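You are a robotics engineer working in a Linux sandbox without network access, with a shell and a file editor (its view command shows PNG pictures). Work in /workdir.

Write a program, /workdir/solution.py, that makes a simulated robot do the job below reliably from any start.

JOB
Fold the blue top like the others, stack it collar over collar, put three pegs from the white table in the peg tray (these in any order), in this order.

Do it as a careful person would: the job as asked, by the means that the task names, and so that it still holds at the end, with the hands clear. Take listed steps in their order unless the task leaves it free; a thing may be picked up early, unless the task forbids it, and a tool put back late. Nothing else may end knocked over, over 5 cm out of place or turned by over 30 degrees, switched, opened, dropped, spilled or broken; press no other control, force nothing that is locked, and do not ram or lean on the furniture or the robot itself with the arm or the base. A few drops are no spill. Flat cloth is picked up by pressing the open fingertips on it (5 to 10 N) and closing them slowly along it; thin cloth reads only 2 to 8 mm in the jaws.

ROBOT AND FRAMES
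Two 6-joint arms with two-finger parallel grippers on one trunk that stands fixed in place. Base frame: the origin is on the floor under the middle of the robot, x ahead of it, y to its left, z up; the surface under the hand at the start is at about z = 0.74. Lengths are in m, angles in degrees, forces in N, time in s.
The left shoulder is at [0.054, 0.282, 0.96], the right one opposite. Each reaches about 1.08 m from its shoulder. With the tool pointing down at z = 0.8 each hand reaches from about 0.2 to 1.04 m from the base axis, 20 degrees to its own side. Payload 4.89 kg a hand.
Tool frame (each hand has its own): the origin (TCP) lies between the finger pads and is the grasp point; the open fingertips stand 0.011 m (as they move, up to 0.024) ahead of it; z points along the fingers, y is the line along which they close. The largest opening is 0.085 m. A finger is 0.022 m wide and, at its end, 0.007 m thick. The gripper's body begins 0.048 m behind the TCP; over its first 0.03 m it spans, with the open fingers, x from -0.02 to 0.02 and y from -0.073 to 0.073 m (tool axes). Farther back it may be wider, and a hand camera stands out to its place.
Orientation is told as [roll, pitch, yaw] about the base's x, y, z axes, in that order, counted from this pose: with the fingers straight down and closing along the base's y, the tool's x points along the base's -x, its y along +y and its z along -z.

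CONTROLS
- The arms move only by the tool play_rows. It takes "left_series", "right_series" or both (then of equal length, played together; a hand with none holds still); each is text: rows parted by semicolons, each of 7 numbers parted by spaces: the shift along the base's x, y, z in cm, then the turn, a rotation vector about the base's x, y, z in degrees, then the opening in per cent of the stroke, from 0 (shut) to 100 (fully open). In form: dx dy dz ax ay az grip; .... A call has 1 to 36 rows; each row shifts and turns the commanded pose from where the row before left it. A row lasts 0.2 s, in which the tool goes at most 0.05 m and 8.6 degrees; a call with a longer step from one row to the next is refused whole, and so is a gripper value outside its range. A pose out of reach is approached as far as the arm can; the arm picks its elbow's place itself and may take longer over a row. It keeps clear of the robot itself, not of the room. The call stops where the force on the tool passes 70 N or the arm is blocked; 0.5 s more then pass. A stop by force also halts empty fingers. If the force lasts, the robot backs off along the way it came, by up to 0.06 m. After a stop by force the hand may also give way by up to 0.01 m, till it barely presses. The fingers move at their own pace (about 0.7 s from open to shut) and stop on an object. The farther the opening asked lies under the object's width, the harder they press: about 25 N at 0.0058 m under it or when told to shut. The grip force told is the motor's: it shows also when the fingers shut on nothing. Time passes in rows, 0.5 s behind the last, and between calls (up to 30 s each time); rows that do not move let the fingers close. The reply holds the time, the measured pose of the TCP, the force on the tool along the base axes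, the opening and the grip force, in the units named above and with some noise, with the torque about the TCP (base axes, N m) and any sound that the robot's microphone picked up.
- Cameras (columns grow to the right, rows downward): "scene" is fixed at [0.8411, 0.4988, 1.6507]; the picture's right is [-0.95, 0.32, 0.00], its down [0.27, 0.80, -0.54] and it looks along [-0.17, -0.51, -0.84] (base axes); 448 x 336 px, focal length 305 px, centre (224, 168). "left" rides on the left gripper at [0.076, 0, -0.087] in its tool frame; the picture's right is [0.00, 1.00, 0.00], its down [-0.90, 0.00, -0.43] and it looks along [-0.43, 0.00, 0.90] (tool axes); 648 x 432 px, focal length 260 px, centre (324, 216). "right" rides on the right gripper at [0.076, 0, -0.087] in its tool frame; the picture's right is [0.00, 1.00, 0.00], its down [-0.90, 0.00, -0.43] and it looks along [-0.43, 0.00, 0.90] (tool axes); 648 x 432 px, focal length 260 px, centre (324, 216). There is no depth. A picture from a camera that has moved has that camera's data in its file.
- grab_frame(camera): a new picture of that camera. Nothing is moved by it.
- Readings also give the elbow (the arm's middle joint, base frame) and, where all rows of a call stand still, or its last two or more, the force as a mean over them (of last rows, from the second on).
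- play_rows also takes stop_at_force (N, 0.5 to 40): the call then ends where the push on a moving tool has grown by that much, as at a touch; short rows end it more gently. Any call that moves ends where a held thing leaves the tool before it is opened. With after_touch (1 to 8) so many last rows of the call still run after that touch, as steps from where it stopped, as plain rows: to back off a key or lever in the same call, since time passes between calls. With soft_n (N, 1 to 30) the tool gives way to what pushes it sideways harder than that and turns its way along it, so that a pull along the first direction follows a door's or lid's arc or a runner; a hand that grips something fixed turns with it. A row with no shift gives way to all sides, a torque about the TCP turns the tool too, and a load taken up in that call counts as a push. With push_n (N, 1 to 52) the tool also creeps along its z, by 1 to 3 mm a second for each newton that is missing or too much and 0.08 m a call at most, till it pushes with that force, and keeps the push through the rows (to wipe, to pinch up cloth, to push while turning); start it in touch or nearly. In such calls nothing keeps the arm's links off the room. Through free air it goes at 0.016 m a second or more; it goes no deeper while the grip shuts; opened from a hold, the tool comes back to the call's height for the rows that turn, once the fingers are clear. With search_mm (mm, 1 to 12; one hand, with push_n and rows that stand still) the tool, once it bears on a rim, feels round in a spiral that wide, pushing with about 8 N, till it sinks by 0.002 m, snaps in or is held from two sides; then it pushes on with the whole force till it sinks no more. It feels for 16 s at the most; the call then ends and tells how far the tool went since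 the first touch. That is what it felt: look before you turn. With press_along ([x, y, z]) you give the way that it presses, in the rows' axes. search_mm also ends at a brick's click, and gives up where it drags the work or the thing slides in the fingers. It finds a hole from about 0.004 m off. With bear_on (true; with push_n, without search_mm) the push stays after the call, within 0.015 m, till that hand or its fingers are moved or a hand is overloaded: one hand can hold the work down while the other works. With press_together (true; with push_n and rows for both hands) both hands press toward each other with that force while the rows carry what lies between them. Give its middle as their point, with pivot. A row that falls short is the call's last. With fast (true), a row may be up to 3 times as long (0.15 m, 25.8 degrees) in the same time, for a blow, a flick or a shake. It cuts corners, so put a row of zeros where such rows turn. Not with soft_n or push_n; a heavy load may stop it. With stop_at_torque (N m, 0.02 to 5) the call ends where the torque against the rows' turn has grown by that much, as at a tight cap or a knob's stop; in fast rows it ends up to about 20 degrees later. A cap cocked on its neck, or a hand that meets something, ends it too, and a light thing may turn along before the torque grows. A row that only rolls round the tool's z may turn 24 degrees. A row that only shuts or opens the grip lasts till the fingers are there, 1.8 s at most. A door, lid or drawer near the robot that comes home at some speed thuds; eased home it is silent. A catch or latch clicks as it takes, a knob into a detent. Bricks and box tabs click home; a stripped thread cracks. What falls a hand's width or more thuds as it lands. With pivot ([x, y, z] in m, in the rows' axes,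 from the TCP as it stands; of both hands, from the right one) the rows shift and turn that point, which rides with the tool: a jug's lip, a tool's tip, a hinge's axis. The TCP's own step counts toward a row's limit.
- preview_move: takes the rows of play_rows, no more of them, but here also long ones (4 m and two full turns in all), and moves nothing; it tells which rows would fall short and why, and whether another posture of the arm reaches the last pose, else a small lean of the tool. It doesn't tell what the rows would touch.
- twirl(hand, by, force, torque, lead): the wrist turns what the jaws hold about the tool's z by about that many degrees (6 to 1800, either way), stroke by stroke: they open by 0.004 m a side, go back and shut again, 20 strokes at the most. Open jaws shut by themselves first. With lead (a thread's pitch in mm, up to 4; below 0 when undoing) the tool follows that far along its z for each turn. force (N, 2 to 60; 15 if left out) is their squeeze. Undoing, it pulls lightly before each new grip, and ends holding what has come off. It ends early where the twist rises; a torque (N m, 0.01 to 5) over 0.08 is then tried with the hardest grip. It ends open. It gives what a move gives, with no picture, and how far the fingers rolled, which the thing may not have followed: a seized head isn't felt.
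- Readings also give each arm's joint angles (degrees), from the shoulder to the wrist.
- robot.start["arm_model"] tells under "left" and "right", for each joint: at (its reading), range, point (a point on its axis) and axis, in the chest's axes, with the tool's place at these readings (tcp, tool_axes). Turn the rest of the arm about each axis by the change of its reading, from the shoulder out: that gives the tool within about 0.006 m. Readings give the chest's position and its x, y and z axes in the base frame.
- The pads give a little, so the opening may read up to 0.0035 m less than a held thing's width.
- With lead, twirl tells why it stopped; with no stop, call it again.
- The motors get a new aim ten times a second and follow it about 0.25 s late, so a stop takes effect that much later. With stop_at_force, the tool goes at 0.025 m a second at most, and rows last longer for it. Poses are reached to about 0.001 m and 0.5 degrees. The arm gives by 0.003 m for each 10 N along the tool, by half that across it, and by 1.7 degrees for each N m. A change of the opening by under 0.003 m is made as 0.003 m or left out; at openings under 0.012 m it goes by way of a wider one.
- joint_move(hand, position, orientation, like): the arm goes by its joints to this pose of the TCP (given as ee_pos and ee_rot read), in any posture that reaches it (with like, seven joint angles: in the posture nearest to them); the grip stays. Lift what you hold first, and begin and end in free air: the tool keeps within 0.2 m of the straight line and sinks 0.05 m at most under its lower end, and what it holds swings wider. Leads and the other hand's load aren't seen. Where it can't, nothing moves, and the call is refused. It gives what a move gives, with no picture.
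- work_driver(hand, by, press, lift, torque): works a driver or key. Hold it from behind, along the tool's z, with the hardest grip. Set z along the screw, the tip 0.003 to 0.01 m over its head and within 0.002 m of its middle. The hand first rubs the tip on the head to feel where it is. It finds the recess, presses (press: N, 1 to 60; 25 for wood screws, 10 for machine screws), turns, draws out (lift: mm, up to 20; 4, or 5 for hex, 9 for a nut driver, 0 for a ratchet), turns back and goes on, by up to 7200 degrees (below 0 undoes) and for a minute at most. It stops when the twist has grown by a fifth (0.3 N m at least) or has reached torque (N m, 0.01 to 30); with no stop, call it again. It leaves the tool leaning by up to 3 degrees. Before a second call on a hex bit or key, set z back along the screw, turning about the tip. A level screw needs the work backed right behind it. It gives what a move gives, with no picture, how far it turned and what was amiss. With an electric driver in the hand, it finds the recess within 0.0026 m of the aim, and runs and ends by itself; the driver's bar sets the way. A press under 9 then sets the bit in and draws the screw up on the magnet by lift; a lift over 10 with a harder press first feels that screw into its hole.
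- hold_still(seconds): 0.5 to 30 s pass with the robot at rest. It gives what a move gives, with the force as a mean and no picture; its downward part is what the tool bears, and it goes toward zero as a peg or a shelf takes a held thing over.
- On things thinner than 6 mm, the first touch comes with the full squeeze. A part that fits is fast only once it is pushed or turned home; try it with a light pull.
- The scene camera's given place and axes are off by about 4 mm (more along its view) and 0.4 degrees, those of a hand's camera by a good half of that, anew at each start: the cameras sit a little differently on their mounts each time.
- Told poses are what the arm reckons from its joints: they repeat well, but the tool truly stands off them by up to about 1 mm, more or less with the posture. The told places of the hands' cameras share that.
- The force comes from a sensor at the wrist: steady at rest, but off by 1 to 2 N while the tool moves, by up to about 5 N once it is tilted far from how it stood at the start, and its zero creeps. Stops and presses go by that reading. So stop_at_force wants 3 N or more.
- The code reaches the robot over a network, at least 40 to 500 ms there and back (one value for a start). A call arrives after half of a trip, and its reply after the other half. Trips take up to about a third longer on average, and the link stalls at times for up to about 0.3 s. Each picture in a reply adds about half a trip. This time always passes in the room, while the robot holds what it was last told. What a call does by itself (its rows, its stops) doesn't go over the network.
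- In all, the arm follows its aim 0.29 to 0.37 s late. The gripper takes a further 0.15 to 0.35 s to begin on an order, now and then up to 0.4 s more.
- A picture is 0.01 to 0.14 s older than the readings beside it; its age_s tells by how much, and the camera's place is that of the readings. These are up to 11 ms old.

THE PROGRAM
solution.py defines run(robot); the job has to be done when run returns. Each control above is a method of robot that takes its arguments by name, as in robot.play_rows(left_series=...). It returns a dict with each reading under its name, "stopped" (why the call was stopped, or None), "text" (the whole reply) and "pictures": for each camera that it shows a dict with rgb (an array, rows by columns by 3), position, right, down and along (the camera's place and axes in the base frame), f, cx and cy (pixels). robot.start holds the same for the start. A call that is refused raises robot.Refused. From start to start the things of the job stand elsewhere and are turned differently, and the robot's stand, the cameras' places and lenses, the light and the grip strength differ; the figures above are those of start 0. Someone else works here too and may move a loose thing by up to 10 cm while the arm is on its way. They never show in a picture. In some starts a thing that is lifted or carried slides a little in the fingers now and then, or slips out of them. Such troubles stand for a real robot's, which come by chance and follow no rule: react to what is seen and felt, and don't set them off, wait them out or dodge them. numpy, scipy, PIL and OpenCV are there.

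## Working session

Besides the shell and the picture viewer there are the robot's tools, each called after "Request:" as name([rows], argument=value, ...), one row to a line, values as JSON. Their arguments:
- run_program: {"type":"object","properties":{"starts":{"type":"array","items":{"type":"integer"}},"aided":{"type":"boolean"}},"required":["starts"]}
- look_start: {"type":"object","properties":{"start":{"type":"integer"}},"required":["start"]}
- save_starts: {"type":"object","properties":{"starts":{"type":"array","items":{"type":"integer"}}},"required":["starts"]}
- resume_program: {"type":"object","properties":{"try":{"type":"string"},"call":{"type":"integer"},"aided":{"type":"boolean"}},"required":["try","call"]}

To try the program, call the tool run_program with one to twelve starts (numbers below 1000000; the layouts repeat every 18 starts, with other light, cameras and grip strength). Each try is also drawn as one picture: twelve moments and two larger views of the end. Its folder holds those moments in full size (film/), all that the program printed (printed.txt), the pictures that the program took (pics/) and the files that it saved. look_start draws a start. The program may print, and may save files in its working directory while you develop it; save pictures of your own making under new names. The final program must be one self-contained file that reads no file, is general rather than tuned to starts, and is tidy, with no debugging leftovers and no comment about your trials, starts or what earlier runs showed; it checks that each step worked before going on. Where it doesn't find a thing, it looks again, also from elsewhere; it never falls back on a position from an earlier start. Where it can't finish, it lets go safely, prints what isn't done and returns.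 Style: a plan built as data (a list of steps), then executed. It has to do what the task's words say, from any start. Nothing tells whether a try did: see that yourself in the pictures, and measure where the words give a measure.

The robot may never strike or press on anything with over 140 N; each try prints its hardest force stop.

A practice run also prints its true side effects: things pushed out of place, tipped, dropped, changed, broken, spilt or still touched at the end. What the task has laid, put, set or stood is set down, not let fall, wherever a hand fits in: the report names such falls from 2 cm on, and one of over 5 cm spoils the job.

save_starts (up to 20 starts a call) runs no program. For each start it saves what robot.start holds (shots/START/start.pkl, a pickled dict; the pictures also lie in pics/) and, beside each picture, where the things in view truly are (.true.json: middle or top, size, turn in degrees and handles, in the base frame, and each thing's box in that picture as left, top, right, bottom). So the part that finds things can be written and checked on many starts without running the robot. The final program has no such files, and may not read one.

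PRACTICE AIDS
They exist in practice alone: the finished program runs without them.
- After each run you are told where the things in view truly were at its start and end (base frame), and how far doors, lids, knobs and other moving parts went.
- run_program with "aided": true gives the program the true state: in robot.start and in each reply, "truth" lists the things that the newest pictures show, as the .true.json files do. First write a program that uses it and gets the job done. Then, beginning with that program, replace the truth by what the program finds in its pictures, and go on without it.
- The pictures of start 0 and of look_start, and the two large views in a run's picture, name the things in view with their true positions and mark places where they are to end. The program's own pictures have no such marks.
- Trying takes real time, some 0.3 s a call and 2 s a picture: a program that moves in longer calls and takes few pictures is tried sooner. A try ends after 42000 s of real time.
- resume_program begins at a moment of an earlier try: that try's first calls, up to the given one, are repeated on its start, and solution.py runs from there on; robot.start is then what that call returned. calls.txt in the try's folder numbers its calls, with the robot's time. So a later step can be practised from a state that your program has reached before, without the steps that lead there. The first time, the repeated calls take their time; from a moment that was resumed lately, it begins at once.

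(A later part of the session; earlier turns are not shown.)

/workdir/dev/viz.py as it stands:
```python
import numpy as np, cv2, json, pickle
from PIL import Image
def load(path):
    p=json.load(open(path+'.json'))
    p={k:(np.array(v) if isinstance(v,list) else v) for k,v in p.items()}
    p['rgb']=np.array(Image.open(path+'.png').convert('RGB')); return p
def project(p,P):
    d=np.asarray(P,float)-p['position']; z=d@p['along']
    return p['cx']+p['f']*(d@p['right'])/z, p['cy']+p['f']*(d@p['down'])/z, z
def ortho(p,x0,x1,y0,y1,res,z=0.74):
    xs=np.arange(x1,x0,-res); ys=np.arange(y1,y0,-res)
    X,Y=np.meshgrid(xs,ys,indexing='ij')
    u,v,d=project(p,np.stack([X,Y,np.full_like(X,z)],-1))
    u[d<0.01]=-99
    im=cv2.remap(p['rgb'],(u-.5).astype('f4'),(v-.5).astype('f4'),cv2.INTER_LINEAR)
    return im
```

View /workdir/runs/015_start25/film.png

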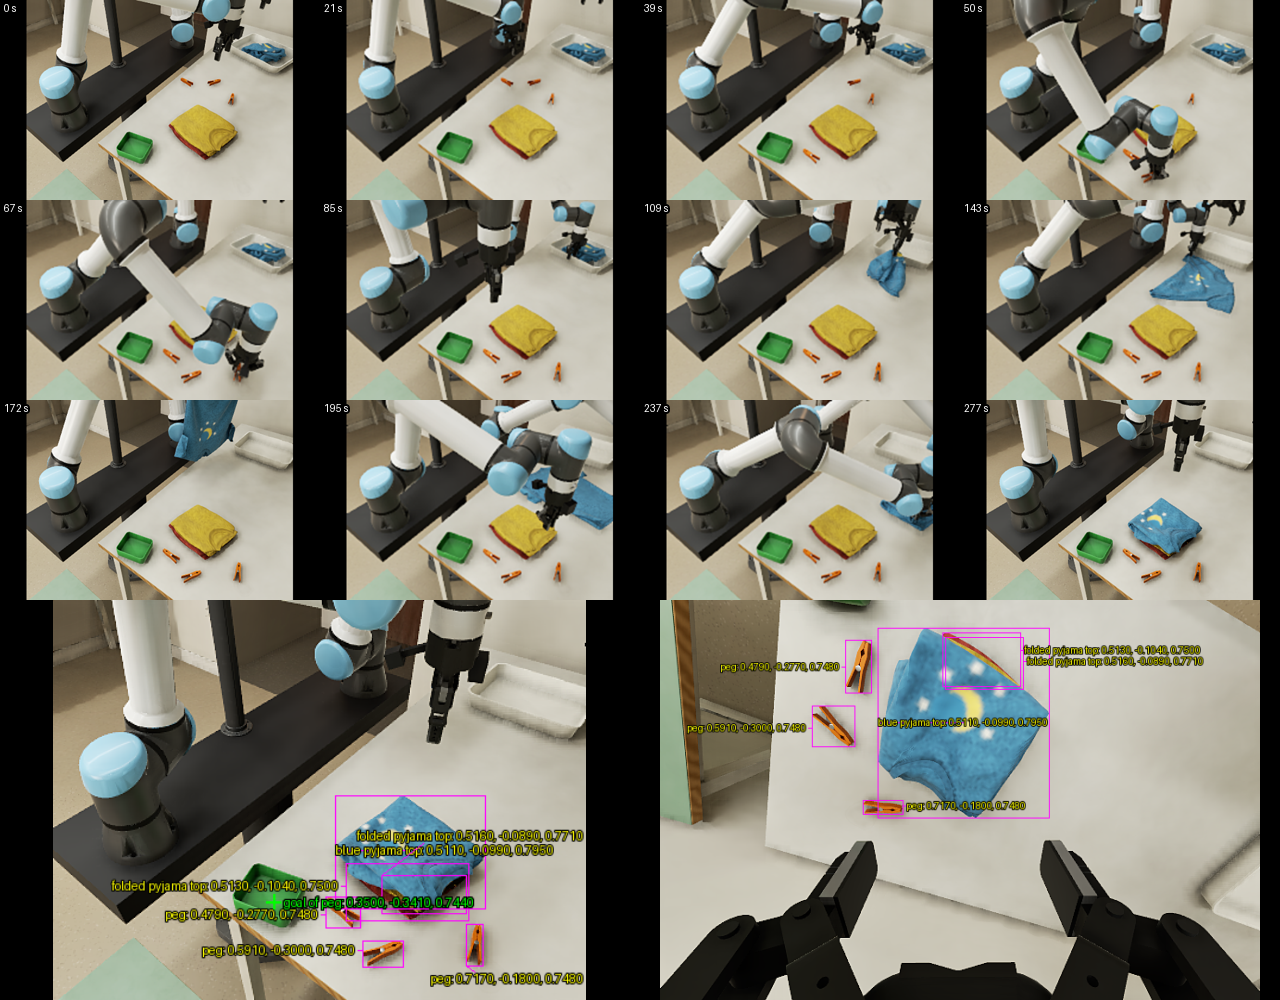

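```bash
cd /workdir; python3 dev/tr.py 015 fold_sleeves,fold_in_half,pull_onto_pile | cut -c1-130 | grep -v '^==' | awk '{print} NR%4==0{print ""}' | head -70; python3 dev/tr.py 014 fold_in_half | cut -c1-130
```

```text
  fold_sleeves  0.092 ( 456   34 10) ( 423   -8 20) (  82  -17 12) ( 114   29 27) (  18    2  2) top 54
  fold_in_half  0.057 ( 417   22 10) ( 382  -19 20) ( 270  -87 66) ( 252   88 54) ( 195    0 172) top 185
  fold_in_half  0.049 ( 424   27  9) ( 391  -18 17) ( 323  -97 10) ( 309  103 22) ( 423    0 23) top 47
  pull_onto_pil 0.049 (  80   58 50) (  48  -18 65) (   4 -102 51) ( -50  108 60) ( 101   14 56) top 79

  fold_sleeves  0.092 ( 460   12  9) ( 473  -21 13) ( 134    4 22) ( 162   19 40) (  24    9  2) top 49
  fold_in_half  0.051 ( 449    1  9) ( 461  -32 13) ( 292   29 79) ( 261   14 31) ( 246   30 180) top 191
  fold_in_half  0.046 ( 450    1  8) ( 464  -30  9) ( 389   13 14) ( 306   12 28) ( 474   46 12) top 58
  pull_onto_pil 0.047 ( 128   86 42) (  88  -47 52) (  27   25 49) ( -35   91 61) ( 123   34 42) top 84

  fold_sleeves  0.089 ( 461   28 15) ( 457  -43 12) ( 133  -20 41) ( 133   74 21) (  13   -3  2) top 45
  fold_in_half  0.044 ( 425   55 14) ( 424  -19 13) ( 331   -7 133) ( 273   82 175) ( 240  -36 129) top 196
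  fold_in_half  0.041 ( 426   53  8) ( 429  -15 12) ( 414    4  4) ( 441   82 21) ( 357  -38 29) top 73
  pull_onto_pil 0.042 ( -15   82 49) (  13   12 50) (  -3   32 50) (  -1  118 42) (  15  100 61) top 99

  fold_sleeves  0.097 ( 453   35 19) ( 450  -19 12) ( 118  -33 32) ( 147  110  3) (  18   -3  2) top 36
  fold_in_half  0.061 ( 439   43 19) ( 435  -10 12) ( 217  -44  9) ( 280  142 33) ( 217  -10 162) top 186
  fold_in_half  0.054 ( 456   35 11) ( 448  -14  8) ( 262  -50 24) ( 322  151  1) ( 466  -15  9) top 47
  pull_onto_pil 0.051 (  79   98 56) (  77   25 65) ( -85  -59 56) ( -85  156  1) (  98   26 58) top 75

  fold_sleeves  0.091 ( 477   56 12) ( 462  -42 13) ( 177  -59 10) ( 141   36 19) (  20    2  2) top 42
  fold_in_half  0.055 ( 477   56 12) ( 462  -41 13) ( 278 -109 43) ( 291   78 51) ( 241    9 171) top 190
  fold_in_half  0.047 ( 485   59  9) ( 474  -38 10) ( 350 -114 13) ( 365   70 19) ( 493   16  7) top 48
  pull_onto_pil 0.048 ( 116   61 50) (  80  -54 54) ( -34 -119 41) (  -6   74 59) ( 106  -11 43) top 84

  fold_sleeves  0.087 ( 453   22  8) ( 459    0 10) ( 140  -27 20) ( 152   51 23) (  15   -2  2) top 45
  fold_in_half  0.054 ( 453   22  8) ( 459    0 10) ( 277   31 70) ( 250   53 25) ( 238   19 172) top 191
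  fold_in_half  0.046 ( 460   27  8) ( 466    6  8) ( 371   27  6) ( 297   59 26) ( 472   52 13) top 45
  pull_onto_pil 0.046 (  68   95 57) (  44    3 49) (  -3   45 47) ( -92  137 18) (  67   25 43) top 89

  fold_sleeves  0.094 ( 458   22  9) ( 466  -20 11) ( 171  -76  9) ( 154   22 16) (  21    6  2) top 42
  fold_in_half  0.060 ( 457   25  9) ( 466  -20 11) ( 288  -90 49) ( 269   52 27) ( 236   11 168) top 188
  fold_in_half  0.051 ( 462   27  8) ( 473  -18  9) ( 379  -94 14) ( 318   51 12) ( 480   13  8) top 45
  pull_onto_pil 0.048 ( 112   45 51) ( 101  -39 53) (   6 -100 55) ( -37   66 49) ( 113    1 57) top 80

  fold_sleeves  0.088 ( 450   33 10) ( 445  -25 22) ( 119  -82 12) ( 142   91 20) (  44   -1 -49) top 47
  fold_in_half  0.055 ( 426   36  9) ( 419  -24 22) ( 253 -127 50) ( 249   88 89) ( 183   -6 143) top 181
  fold_in_half  0.050 ( 427   38  9) ( 419  -21 21) ( 313 -133  2) ( 343   85 17) ( 363   -5 28) top 64
  pull_onto_pil 0.048 (  11  193 10) (  50  144 24) ( -45 -117 33) ( -80  163 17) (  68   99 57) top 88

  fold_sleeves  0.094 ( 466   37 11) ( 465  -27 18) ( 129 -102 10) ( 127  -11 21) (  26    9  2) top 42
  fold_in_half  0.061 ( 466   37 11) ( 465  -27 18) ( 276 -136 20) ( 273   54 22) ( 249   24 182) top 186
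  fold_in_half  0.054 ( 471   40  9) ( 475  -22 10) ( 316 -142  7) ( 313   57  6) ( 473   38 14) top 45
  pull_onto_pil 0.047 ( 102   75 56) (  77   -3 46) ( -53 -126 41) ( -55   78 47) (  99   63 56) top 93

  fold_sleeves  0.092 ( 458   16 13) ( 472  -32 14) (  90  -24 15) ( 104   25 26) (  17    6  2) top 59
  fold_in_half  0.057 ( 458   16 13) ( 472  -32 14) ( 311  -81 58) ( 267   88 38) ( 234   10 168) top 186
  fold_in_half  0.049 ( 466   12  8) ( 479  -39 11) ( 367  -87  9) ( 334  104 19) ( 488    0  7) top 36
  pull_onto_pil 0.046 ( 123   46 50) ( 102  -36 50) (   7  -90 55) ( -16  129 48) ( 111   -4 55) top 81

  fold_sleeves  0.098 ( 457   35 10) ( 466  -18 15) ( 153   47 13) ( 153   49 30) (  19    4  2) top 37
  fold_in_half  0.063 ( 436   26 10) ( 443  -29 16) ( 231   47 70) ( 193   65 29) ( 219   11 169) top 190
  fold_in_half  0.053 ( 442   27  8) ( 450  -26  8) ( 346   34  5) ( 294   68 31) ( 476   31 13) top 55
  pull_onto_pil 0.048 (  78   64 58) (  45  -14 50) ( -16   49 46) ( -79   94 60) (  87   47 53) top 81

== 014_start0 0 ('s', 'top', 25, 0.88, 0.048) edge [0.598, 0.686]
  fold_in_half  0.054 ( 470  137  2) ( 375   -5 11) ( 349  -53 19) ( 364   52  9) ( 419  -17 29) top 47
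== 014_start1 1 ('h', 'top', 25, 0.84, 0.06) edge [0.35, 0.736]
  fold_in_half  0.034 ( 385   24 15) ( 323  -88 14) ( 284    3 59) ( 323   65  1) ( 344   86 47) top 91
== 014_start2 2 ('s', 'middle', 25, 0.92, 0.048) edge [0.198, 1.09]
  fold_in_half  0.053 ( 472   87 13) ( 456  -14 15) ( 370  -25  5) ( 376   66  8) ( 474   35  8) top 39
== 014_start3 3 ('s', 'top', 0, 0.84, 0.06) edge [0.248, 0.938]
  fold_in_half  0.033 ( 354  150  6) ( 389  -24 16) ( 342   35 23) ( 375  -31 40) ( 304  -46 17) top 86
== 014_start5 5 ('h', 'top', 0, 0.88, 0.048) edge [0.546, 0.84]
  fold_in_half  0.046 ( 423   63 16) ( 436  -20  8) ( 334   33 29) ( 330   55 19) ( 456    3  7) top 45
== 014_start8 8 ('s', 'top', 25, 0.86, 0.04) edge [0.304, 0.988]
  fold_in_half  0.037 ( 444  116  2) ( 365  -33  6) ( 316   53 62) ( 414    2  6) ( 354  111 17) top 72
== 014_start9 9 ('s', 'top', 40, 0.92, 0.06) edge [0.35, 1.04]
  fold_in_half  0.040 ( 289  175  1) ( 391   12  9) ( 271   10 35) ( 253   -6 48) ( 306  -76 19) top 75
== 014_start11 11 ('s', 'middle', 0, 0.84, 0.048) edge [0.596, 0.798]
  fold_in_half  0.051 ( 460  111  7) ( 412   13 12) ( 345  -10 13) ( 327   76 15) ( 436   38  6) top 40
== 014_start13 13 ('h', 'top', 40, 0.88, 0.04) edge [0.352, 1.144]
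  fold_in_half  0.044 ( 373   68  6) ( 383  -26 18) ( 267   42 22) ( 319   93 16) ( 398   22 15) top 51
== 014_start16 16 ('h', 'middle', 0, 0.92, 0.048) edge [0.4, 0.9]
  fold_in_half  0.050 ( 472   55 12) ( 471  -39 14) ( 363  -32  5) ( 368   41  5) ( 473    8  8) top 44
```

```bash
cd /workdir; for s in 25 34; do awk '/^STEP/{s=$2} /mv t=/{split($2,a,"="); split($3,b,"="); if(s!=p){printf "%s t=%s wall=%s; ", s, a[2], b[2]; p=s}} END{print a[2], b[2]}' runs/015_start$s/log.txt; done; ls pics | head -3; du -sh runs; df -h /workdir | tail -1; cat dev/tops.py | head -60; cat dev/fake.py dev/m2.py
```

```text
survey t=2.6 wall=6; park_pegs t=15.8 wall=47; make_room t=78.5 wall=260; take_corner t=96.3 wall=436; take_opposite_corner t=123.6 wall=1623; take_sleeves t=138.0 wall=2300; lay_by_sleeves t=155.5 wall=2994; lay_by_hem t=166.8 wall=3295; fold_hems t=188.1 wall=3908; fold_sleeves t=209.3 wall=4549; fold_in_half t=232.0 wall=5337; pull_onto_pile t=245.7 wall=5838; tug t=264.3 wall=6509; 276.9 6916
survey t=2.5 wall=7; park_pegs t=22.9 wall=62; make_room t=72.8 wall=226; take_corner t=93.0 wall=384; take_opposite_corner t=124.8 wall=1994; take_sleeves t=140.7 wall=2489; lay_by_sleeves t=158.7 wall=3253; lay_by_hem t=170.7 wall=3570; fold_hems t=194.5 wall=4281; fold_sleeves t=219.5 wall=5077; fold_in_half t=244.1 wall=5935; pull_onto_pile t=261.1 wall=6515; tug t=282.0 wall=7162; 328.4 8573
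a.png
b.png
c.png
127M	runs
/dev/vda        252G  1.7G   80G   3% /
import sys, glob
sys.path.insert(0, 'dev')
from viz import *
def looks(run, zmin=1.0):
    out = []
    for f in sorted(glob.glob(f'runs/{run}/pics/*.json')):
        j = json.load(open(f))
        if 'scene' in f or '000_' in f: continue
        if j['position'][2] > zmin and j['along'][2] < -0.7: out.append(f[:-5])
    return out
def tile(f, box=(0.33, 0.9, -0.33, 0.36), res=0.0018, z=0.745):
    im = ortho(load(f), *box, res, z)
    for x in np.arange(np.ceil(box[0]*10)/10, box[1], 0.1):
        for y in np.arange(np.ceil(box[2]*10)/10, box[3], 0.1):
            cv2.circle(im, (int((box[3]-y)/res), int((box[1]-x)/res)), 1, (255, 0, 0), -1)
    cv2.putText(im, f.split('/')[1][4:] + '/' + f.split('/')[-1], (3, 14), 0, 0.5, (255, 0, 0), 1)
    return im
def grid(ts, cols, out):
    while len(ts) % cols: ts.append(np.zeros_like(ts[0]))
    Image.fromarray(np.vstack([np.hstack(ts[i:i+cols]) for i in range(0, len(ts), cols)])).save(out)

# ---- dry run: the cloth stays in the basket, its pictures are made up
def fake_shape(poly):
    global colour_map
    keep = colour_map
    colour_map = lambda *a: (cells_of(poly).astype(float), np.ones(GRID.shape[:2], bool))
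    try: return Shape([], blue, TABLE)
    finally: colour_map = keep
def fake_cloth(self, pictures, z=TABLE + 0.005):
    s, (x, y), A = DEV['step'], self.lane(), self.arms; W = WHOLE.copy()
    if s == 'take_corner' and z > TABLE + 0.03: return _cloth(self, pictures, z)
    if s == 'take_corner': P = np.array([[0, -0.06], [0.07, 0.05], [0.06, 0.2], [-0.1, 0.2], [-0.06, 0.03]]) + [x, y]
    elif s == 'take_opposite_corner':
        h = A.xy('right'); P = np.array([[0.01, 0.38], [0.08, 0.3], [0.08, 0.03], [-0.02, 0.03], [-0.02, 0.23], [-0.08, 0.31]]) + h
    elif s == 'take_sleeves': P = Frame(A.xy('left') + [0.27, -0.088], 219).at(*W[W[:, 1] > -0.1].T)
    elif s == 'lay_by_sleeves': P = Frame(self.line.at(-0.05, 0), 0).at(*(W * [0.85, 0.92]).T)
    elif s == 'lay_by_hem': P = self.place.at(*W.T)
    elif s == 'fold_hems':
        W[:, 1] = np.clip(W[:, 1], -np.interp(W[:, 0], [0.2, 0.22, 0.48], [0.3, 0.17, 0.1]), np.interp(W[:, 0], [0.2, 0.22, 0.48], [0.3, 0.17, 0.1])); P = self.frame.at(*W.T)
    elif s == 'fold_sleeves': W[:, 1] = np.clip(W[:, 1], -0.105, 0.105); P = self.frame.at(*W.T)
    elif s == 'fold_in_half' and A.z('left') < 1: P = self.frame.at(*(rectangle((0.237, 0.21)) + [self.frame.local(A.xy('left'))[0] + 0.12, 0]).T); DEV['P'] = P
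    elif s == 'fold_in_half': P = DEV['P']
    elif s == 'square_up':
        DEV['k'] = DEV.get('k', 0) + 1; P = self.pile.at(*(rectangle((0.237, 0.21)) + [(0.02, 0), (-0.02, 0), (0, -0.02), (0, 0)][min(DEV['k'] - 1, 3)]).T)
    elif s == 'pull_onto_pile': P = self.pile.at(*(rectangle((0.237, 0.21)) + [0, 0.02]).T)
    elif s == 'half_H': P = self.frame.at(*(rectangle((0.237, 0.21)) + [0.12, 0]).T)
    elif s == 'turn_over' and not self.stacked: P = Frame((A.xy('right')[0], A.xy('right')[1]), 0).at(*rectangle((0.237, 0.21)).T)
    else: P = self.pile.at(*rectangle((0.237, 0.21)).T)
    return fake_shape(P)
_holds = Worker.holds
def fake_holds(self, hand):
    return self.arms.aim[hand][6] < 0.012 if DEV['step'] in CLOTH_STEPS else _holds(self, hand)
def fake_move(self, ways, **kw):
    if DEV['step'] == 'take_corner' and 'left' in ways:
        for to in ways['left']:
            if to.z is not None and TABLE + 0.02 < to.z < TABLE + 0.032: to.z += 0.1
    return move(self, ways, **kw)
Worker.cloth, Worker.holds, Arms.move = fake_cloth, fake_holds, fake_move
CLOTH_STEPS = 'take_corner take_opposite_corner take_sleeves lay_by_sleeves lay_by_hem fold_hems fold_sleeves fold_in_half pull_onto_pile square_up tug'.split()
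def run(robot):
    job = begin(robot)
    if not attempt(job, 'survey', Job.survey, 2): return
    say('LAYOUT', layout_of(job), 'edge', r3([job.edge, job.end]), 'pile', fr(job.pile), 'tray', fr(job.tray), 'place', fr(job.place), 'line', fr(job.line), 'spot', job.tray_spot)
    attempt(job, 'park_pegs', Job.park_pegs, 4); attempt(job, 'make_room', Job.make_room, 2)
    for name in CLOTH_STEPS[:7]: attempt(job, name, getattr(Job, name))
    top, frame = job.top, job.frame
    attempt(job, 'fold_in_half', Job.fold_in_half); attempt(job, 'pull_onto_pile', Job.pull_onto_pile); attempt(job, 'square_up', Job.square_up)
    job.stacked = False
    for name in ('put_back', 'fill_tray', 'withdraw'): attempt(job, name, getattr(Job, name), 3)
"""Offline driver: table things drawn from the truth, pegs and boxes follow the hands."""
import sys, os, importlib; sys.path.insert(0,'/workdir/dev'); sys.path.insert(0,'/workdir')
from mock import *; from truth import truth; import solution as S
TAB=[(.60,.69),(.35,.74),(.2,1.09),(.25,.94),(.3,1.14),(.55,.84),(.2,1.09),(.2,1.09),(.3,.99),(.35,1.04),(.25,1.09),(.6,.79),(.35,1.04),(.35,1.14),(.65,.84),(.3,1.19),(.4,.9),(.55,.84)]
class M2(Mock):
    def __init__(s,i):
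        super().__init__(i,None); T=truth(i); F=lambda t,d=0:S.Frame(t['centre'][:2],t['yaw']+d)
        s.e,s.end=TAB[i]; s.pegs=[F(t,90) for t in T['peg']]; s.pegs=[p for k,p in enumerate(s.pegs) if all(np.linalg.norm(p.origin-q.origin)>0.01 for q in s.pegs[:k])]
        s.tray=F(T['peg tray'][0] if 'peg tray' in T else T['pot'][0] if 0 else dict(centre={6:(.37,-.28),7:(.35,-.34),8:(.4,-.42),11:(.74,-.53)}[i],yaw=20)); s.basket=F(T['wash basket'][0]) if 'wash basket' in T else S.Frame(S.BASKETS[i],8); s.pile=F(T['folded pyjama top'][0],90) if 'folded pyjama top' in T else S.Frame(S.PILES[i],0); s.held={}; s.start.pop('truth'); s.s.pop('truth',None)
    def play_rows(s,**kw):
        hs=[h for h in base.SIDE if h+'_series' in kw]; P={h:s.P[h] for h in hs}
        for h in hs:
            p,R=P[h]
            for r in np.array([[float(x) for x in r.split()] for r in kw[h+'_series'].split(';')]):
                q=p+r[:3]/100; R=Rot.from_rotvec(r[3:6],degrees=True).as_matrix()@R; tip=q+0.024*R[:,2]; w=r[6]*0.00085; yaw=S.angle(R[:,1]); p=q
                if h in s.held:
                    f,loc,d,ww=s.held[h]; f.__init__(S.Frame(tip[:2],yaw).at(*loc),yaw+d)
                    if w>ww: del s.held[h]
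                elif w<0.012 and tip[2]<0.79:
                    for f,size,ww in [(g,(0,0),0.019) for g in s.pegs]+[(s.tray,S.TRAY_SIZE,0.004),(s.basket,S.BASKET_SIZE,0.005)]:
                        if w<ww and abs(f.outside(tip[:2],size))<0.015 and (ww>0.01 or tip[2]>0.755): s.held[h]=(f,S.Frame(tip[:2],yaw).local(f.origin),f.turn-yaw,ww); break
                if h=='left' and (tip[1]>s.end+0.11-0.07): print('   WALL',tip.round(3))
        r=super().play_rows(**kw)
        for h in hs:
            if h in s.held: s.s[h+'_grip_width']=s.held[h][3]
            elif s.s[h+'_grip_width']<=0.003 and 'fake_shape' in dir(S): s.s[h+'_grip_width']=0.0
        return dict(s.s)
    def grab_frame(s,camera):
        pic=dict(s.start['pictures'][camera]); p,R=s.P[camera]; pic.update(position=p+R@[0.076,0,-0.087],right=R[:,1],down=R@[-0.903,0,-0.43],along=R@[-0.43,0,0.903])
        im=np.full((432,648,3),120,'u1'); box=lambda f,size:f.at(*S.rectangle(size).T)
        L=[(box(S.Frame([s.e+.36,s.end-.75],0),S.TABLE_SIZE),.74,(200,200,200)),(box(s.basket,S.BASKET_SIZE),.795,(235,235,235)),(box(s.basket,S.BASKET_SIZE-.014),.795,(180,180,180)),(box(s.basket,(.2,.16)),.78,(70,140,200)),
           (box(s.pile,S.FOLDED_SIZE-.016),.775,(200,180,50)),(box(S.Frame(s.pile.at(.07,0),s.pile.turn),(.006,.08)),.781,(140,126,35)),(box(s.tray,S.TRAY_SIZE),.778,(50,130,65))]+[(box(g,(.076,.02)),.751,(210,120,50)) for g in s.pegs]
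        for poly,z,col in L:
            u,v,d=base.project(pic,np.c_[poly,np.full(len(poly),z)])
            if d.min()>0.02: cv2.fillPoly(im,[np.int32(np.c_[u,v]*8-4)],col,cv2.LINE_AA,3)
            elif z==.74:
                X=S.GRID[::3,::3][S.cells_of(poly)[::3,::3]]; u,v,d=base.project(pic,np.c_[X,np.full(len(X),z)]); k=(d>0.05)&(abs(u)<3000)&(abs(v)<3000); cv2.fillPoly(im,[cv2.convexHull(np.int32(np.c_[u,v][k]*8-4))],col,cv2.LINE_AA,3)
        pic['rgb']=im; return dict(s.s,pictures={camera:pic})
os.makedirs('/tmp/mk',exist_ok=True)
for i in map(int,sys.argv[1:]):
    os.makedirs(f'/tmp/mk/{i}',exist_ok=True); os.chdir(f'/tmp/mk/{i}')
    m=M2(i); import builtins; keep=builtins.print
    import mock; mock.print=lambda *a: keep('   ',S.DEV['step'],*a); print=mock.print
    S.run(m); txt=open('log.txt').read().splitlines(); keep(i,'t',round(m.s['t']),'pics',S.DEV['n'])
    for l in txt:
        if l.startswith(('FAILED','LAYOUT')) or (l.startswith('DONE') and not l.split(None,2)[2].startswith(('None','(['))): keep('  ',l)
    if 'Trace' in '\n'.join(txt): t='\n'.join(txt); keep(t[t.index('Trace'):][:1500])
```

```bash
cd /workdir; sed -n '/def lay_by_hem/,/# -- folding/p' /tmp/src_r1/d_job.py; python3 dev/tr.py 014 lay_by_hem | cut -c1-130; grep -h "note hem" runs/015*/log.txt; grep -h LAYOUT runs/015*/log.txt | sed 's/\[[^]]*\] edge/edge/' | cut -c1-170; cat dev/viz.py | head -40; cat dev/mock.py | head -70
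```

```text
    def lay_by_hem(self):
        """Lets the top hang from the corners of its hem and lays it out flat, face down, on the folding place."""
        arms, top, was, place = self.arms, self.top, self.frame, self.place
        yaws = {h: place.turn - 45 * SIDE[h] for h in HANDS}
        far = top.rim[top.rim @ was.u > (top.rim @ was.u).max() - 0.13]
        spots = {}
        for h in HANDS:
            out = was.u + 0.75 * SIDE[h] * was.v
            corner = top.extreme(out, far[np.argmax(far @ out)], 0.02)
            spots[h] = Spot(corner, top.inward(corner), yaws[h])
        if np.linalg.norm(spots['left'].edge - spots['right'].edge) < 0.2:
            raise Failed('the hem is bunched')
        self.pinch(spots)
        self.carry({h: [To(arms.xy(h) - 0.04 * was.u, 0.86)] for h in HANDS})
        apart = self.stretch(0.296)
        self.carry(together(abreast(place, 0.2, 1.04, apart, yaws, (0, 0)), abreast(place, 0.01, 1.25, apart),
                            abreast(place, -0.005, 1.22, apart), abreast(place, 0.04, 1.16, apart),
                            abreast(place, 0.409, 0.83, apart), abreast(place, 0.458, 0.757, apart)))
        ways = {h: unit(place.u + SIDE[h] * place.v) for h in HANDS}
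        combs = {h: release(arms.xy(h), 0.757, ways[h] if reaches(h, arms.xy(h) + 0.04 * ways[h], 0.76) else SIDE[h] * place.v) for h in HANDS}
        self.top = self.cloth(self.overlook(place, 0.22, first=combs))
        self.frame, share = self.top.fit(WHOLE, place.turn + np.arange(-18, 19, 6))
        if share < 0.65 or self.top.area < 0.15:
            return 'the top does not lie flat'
        return None

    # -- folding
== 014_start0 0 ('s', 'top', 25, 0.88, 0.048) edge [0.598, 0.686]
  lay_by_hem    0.180 ( 478  169  2) ( 487 -176  4) ( 134 -192  1) ( 102  261  8) (   9   -4  2) top 26
== 014_start1 1 ('h', 'top', 25, 0.84, 0.06) edge [0.35, 0.736]
  lay_by_hem    0.171 ( 475  160 10) ( 482 -169  2) ( 120 -194  2) ( 138  172  1) (  11   -2  2) top 31
== 014_start2 2 ('s', 'middle', 25, 0.92, 0.048) edge [0.198, 1.09]
  lay_by_hem    0.173 ( 472  166  6) ( 479 -163  8) ( 107 -184  1) ( 127  178  7) (   8    1  2) top 32
== 014_start3 3 ('s', 'top', 0, 0.84, 0.06) edge [0.248, 0.938]
  lay_by_hem    0.170 ( 473  171  2) ( 481 -158 13) ( 139 -191  1) ( 130  167  4) (  12    2  2) top 38
== 014_start5 5 ('h', 'top', 0, 0.88, 0.048) edge [0.546, 0.84]
  lay_by_hem    0.174 ( 475  168  2) ( 482 -166  6) ( 136 -220  1) ( 130  208  3) (  11   -1  2) top 37
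== 014_start8 8 ('s', 'top', 25, 0.86, 0.04) edge [0.304, 0.988]
  lay_by_hem    0.174 ( 473  165  8) ( 482 -159 11) ( 102 -198  1) ( 121  181  5) (   9   -2  2) top 39
== 014_start9 9 ('s', 'top', 40, 0.92, 0.06) edge [0.35, 1.04]
  lay_by_hem    0.171 ( 477  159  7) ( 472 -162 11) ( 154 -180  1) ( 138  181  1) (   6    7  2) top 35
== 014_start11 11 ('s', 'middle', 0, 0.84, 0.048) edge [0.596, 0.798]
  lay_by_hem    0.171 ( 479  156  2) ( 480 -174 10) ( 148 -220  4) ( 112  187  1) (   9    2  2) top 28
== 014_start13 13 ('h', 'top', 40, 0.88, 0.04) edge [0.352, 1.144]
  lay_by_hem    0.169 ( 474  164  9) ( 475 -166  2) ( 155 -213  4) ( 137  170  1) (   9   -1  2) top 31
== 014_start16 16 ('h', 'middle', 0, 0.92, 0.048) edge [0.4, 0.9]
  lay_by_hem    0.172 ( 469  160  2) ( 483 -165  7) ( 133 -191  1) ( 114  195  1) (   8    1  2) top 29
   note hem 0.206 0.195 0.05
   note hem 0.239 0.225 0.0
   note hem 0.244 0.206 0.0
   note hem 0.231 0.225 0.03
   note hem 0.238 0.238 0.0
   note hem 0.238 0.235 0.0
   note hem 0.238 0.235 0.0
   note hem 0.194 0.184 0.04
   note hem 0.236 0.235 0.0
   note hem 0.236 0.237 0.0
   note hem 0.231 0.217 0.03
LAYOUT 0 edge [0.596, 0.694] pile ([0.88, -0.498], -2.8) tray ([0.783, -0.215], 37.7) place ([0.6, 0.002], 0.0) line ([0.626, 0.0], 0.0) spot [ 0.68000001 -0.34799999]
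LAYOUT 1 edge [0.348, 0.746] pile ([0.714, -0.376], -21.3) tray ([0.446, -0.456], 56.5) place ([0.39, -0.016], 0.0) line ([0.378, 0.0], 0.0) spot None
LAYOUT 4 edge [0.3, 1.136] pile ([0.646, 0.027], -2.7) tray ([0.504, -0.198], -33.3) place ([0.33, 0.417], -10.0) line ([0.35, 0.358], 0.0) spot None
LAYOUT 5 edge [0.546, 0.838] pile ([0.942, -0.203], 1.0) tray ([0.752, -0.546], 61.5) place ([0.55, 0.117], 0.0) line ([0.576, 0.122], 0.0) spot None
LAYOUT 6 edge [0.196, 1.1] pile ([0.491, 0.029], 2.9) tray ([0.369, -0.282], -66.5) place ([0.34, 0.469], -20.0) line ([0.35, 0.424], 0.0) spot None
LAYOUT 7 edge [0.202, 1.096] pile ([0.518, -0.091], -8.4) tray ([0.357, -0.342], 15.6) place ([0.35, 0.359], -20.0) line ([0.35, 0.322], 0.0) spot None
LAYOUT 10 edge [0.246, 1.084] pile ([0.583, 0.041], -19.2) tray ([0.33, -0.187], 85.1) place ([0.33, 0.471], -15.0) line ([0.35, 0.402], 0.0) spot None
LAYOUT 12 edge [0.348, 1.038] pile ([0.714, -0.058], -14.6) tray ([0.454, -0.047], 59.3) place ([0.38, 0.362], -15.0) line ([0.378, 0.31], 0.0) spot None
LAYOUT 14 edge [0.65, 0.842] pile ([0.969, -0.25], 7.8) tray ([0.739, -0.497], -74.1) place ([0.59, 0.08], 0.0) line ([0.68, 0.092], 0.0) spot None
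LAYOUT 15 edge [0.298, 1.184] pile ([0.622, 0.031], -2.7) tray ([0.446, -0.195], -42.0) place ([0.32, 0.421], -10.0) line ([0.35, 0.362], 0.0) spot None
LAYOUT 16 edge [0.404, 0.894] pile ([0.739, -0.256], 6.6) tray ([0.78, -0.465], 14.3) place ([0.41, 0.104], 0.0) line ([0.434, 0.082], 0.0) spot None
LAYOUT 17 edge [0.548, 0.838] pile ([0.944, -0.197], -11.0) tray ([0.739, -0.513], 15.2) place ([0.57, 0.193], -10.0) line ([0.578, 0.15], 0.0) spot None
import numpy as np, cv2, json, pickle
from PIL import Image
def load(path):
    p=json.load(open(path+'.json'))
    p={k:(np.array(v) if isinstance(v,list) else v) for k,v in p.items()}
    p['rgb']=np.array(Image.open(path+'.png').convert('RGB')); return p
def project(p,P):
    d=np.asarray(P,float)-p['position']; z=d@p['along']
    return p['cx']+p['f']*(d@p['right'])/z, p['cy']+p['f']*(d@p['down'])/z, z
def ortho(p,x0,x1,y0,y1,res,z=0.74):
    xs=np.arange(x1,x0,-res); ys=np.arange(y1,y0,-res)
    X,Y=np.meshgrid(xs,ys,indexing='ij')
    u,v,d=project(p,np.stack([X,Y,np.full_like(X,z)],-1))
    u[d<0.01]=-99
    im=cv2.remap(p['rgb'],(u-.5).astype('f4'),(v-.5).astype('f4'),cv2.INTER_LINEAR)
    return im
"""Offline stand-in: checks row limits, reach and arm-to-arm clearance, draws a fake top for the cameras."""
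import sys, pickle, json, math, numpy as np, cv2
from scipy.spatial.transform import Rotation as Rot
sys.path.insert(0, '/workdir/dev')
import base
def caps(h, p, R):
    k = base.ik(h, p, R)
    if 'q' not in k: return k, []
    s = base.SIDE[h]; a = math.radians(-s*k['q'][0]); fw = np.array([math.cos(a), math.sin(a), 0]); lat = np.array([-math.sin(a), math.cos(a), 0])*s
    S = np.array([0.06, 0.42*s, 0.96]); q2 = math.radians(k['q'][1]); E = S + 0.425*(fw*math.sin(q2) + np.array([0, 0, math.cos(q2)])); F = k['W1'] + lat*0.127
    z = R[:, 2]; cam = p + R @ [0.076, 0, -0.087]
    return k, [('finger', p + z*0.015, p - z*0.04, 0.015), ('hand', p - z*0.08, k['W'] - z*0.03, 0.045), ('knuckle', p - z*0.055 + R[:, 1]*0.045, p - z*0.055 - R[:, 1]*0.045, 0.02), ('cam', cam, cam, 0.027), ('w2', k['W'], k['W1'], 0.045), ('w1', k['W1'], F, 0.045),
               ('fore', F, E, 0.045), ('upper', S - lat*0.137, E - lat*0.137, 0.06)]
def segd(a, b):
    t = np.linspace(0, 1, 9)[:, None]; P = a[1] + (a[2]-a[1])*t; Q = b[1] + (b[2]-b[1])*t
    return np.linalg.norm(P[:, None]-Q[None], axis=2).min() - a[3] - b[3]
class Mock:
    class Refused(Exception): pass
    def __init__(s, i, draw):
        s.start = pickle.load(open(f'/workdir/shots/{i}/start.pkl', 'rb')); s.draw = draw
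        th = {}
        for c in ('left', 'right', 'scene'):
            for t in json.load(open(f'/workdir/shots/{i}/pics/000_{c}.true.json'))['things']: th[(t['name'], str(t.get('centre')))] = t
        s.start['truth'] = list(th.values()); s.s = {k: v for k, v in s.start.items() if k != 'pictures'}; s.s['stopped'] = None; s.n = 0
        s.P = {h: (np.array(s.s[h+'_ee_pos']), Rot.from_euler('xyz', s.s[h+'_ee_rot'], degrees=True).as_matrix() @ base.R0) for h in base.SIDE}
    def play_rows(s, **kw):
        s.n += 1; rows = {h: np.array([[float(x) for x in r.split()] for r in kw[h+'_series'].split(';')]) for h in base.SIDE if h+'_series' in kw}
        N = {len(r) for r in rows.values()}; assert len(N) == 1; N = N.pop(); assert N <= 36; bad = {}
        for i in range(N):
            for h in rows:
                r = rows[h][i]; assert np.linalg.norm(r[:3]) <= 5 and np.linalg.norm(r[3:6]) <= 8.6 and 0 <= r[6] <= 100, r
                s.P[h] = (s.P[h][0] + r[:3]/100, Rot.from_rotvec(r[3:6], degrees=True).as_matrix() @ s.P[h][1])
            C = {}
            for h in base.SIDE:
                k, C[h] = caps(h, *s.P[h])
                if 'q' not in k or k['q'][2] > 158 or abs(k['q'][5]) > 170 or not 12 < k['q'][4] < 168 or k['q'][1] < -90 or not -60 < k['q'][3] < 268: bad['ik'+h] = (i, s.P[h][0].round(3), k.get('q'), round(k['D'], 3))
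                for c in C[h][1:]:
                    if min(c[1][2], c[2][2]) - c[3] < 0.75 and c[1][0] > 0.3: bad['low'+h+c[0]] = (i, round(min(c[1][2], c[2][2]) - c[3], 3))
            if C['left'] and C['right']:
                d = min((segd(a, b), a[0], b[0]) for a in C['left'] for b in C['right'])
                if d[0] < min(0.025, bad.get('near', (1,))[0]): bad['near'] = (round(d[0], 3), d[1], d[2], i, s.P['left'][0].round(2), s.P['right'][0].round(2))
        if bad: print('   BAD call', s.n, bad)
        for h in rows:
            s.s[h+'_ee_pos'] = s.P[h][0].round(4).tolist(); s.s[h+'_ee_rot'] = Rot.from_matrix(s.P[h][1] @ base.R0).as_euler('xyz', degrees=True).round(1).tolist()
            s.s[h+'_grip_width'] = max(0.003, rows[h][-1, 6]*0.00085)
        s.s['t'] += N*0.2 + 0.6
        return dict(s.s)
    def grab_frame(s, camera):
        pic = dict(s.start['pictures'][camera])
        if camera != 'scene':
            p, R = s.P[camera]; pic.update(position=p + R @ [0.076, 0, -0.087], right=R[:, 1], down=R @ [-0.903, 0, -0.43], along=R @ [-0.43, 0, 0.903])
            im = np.full((432, 648, 3), 200, 'u1')
            for poly, z, col in s.draw(s, camera):
                u, v, d = base.project(pic, np.c_[poly, np.full(len(poly), z)]); cv2.fillPoly(im, [np.int32(np.c_[u, v]*8 - 4)], col, cv2.LINE_AA, 3)
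            pic['rgb'] = im
        return dict(s.s, pictures={camera: pic})
```

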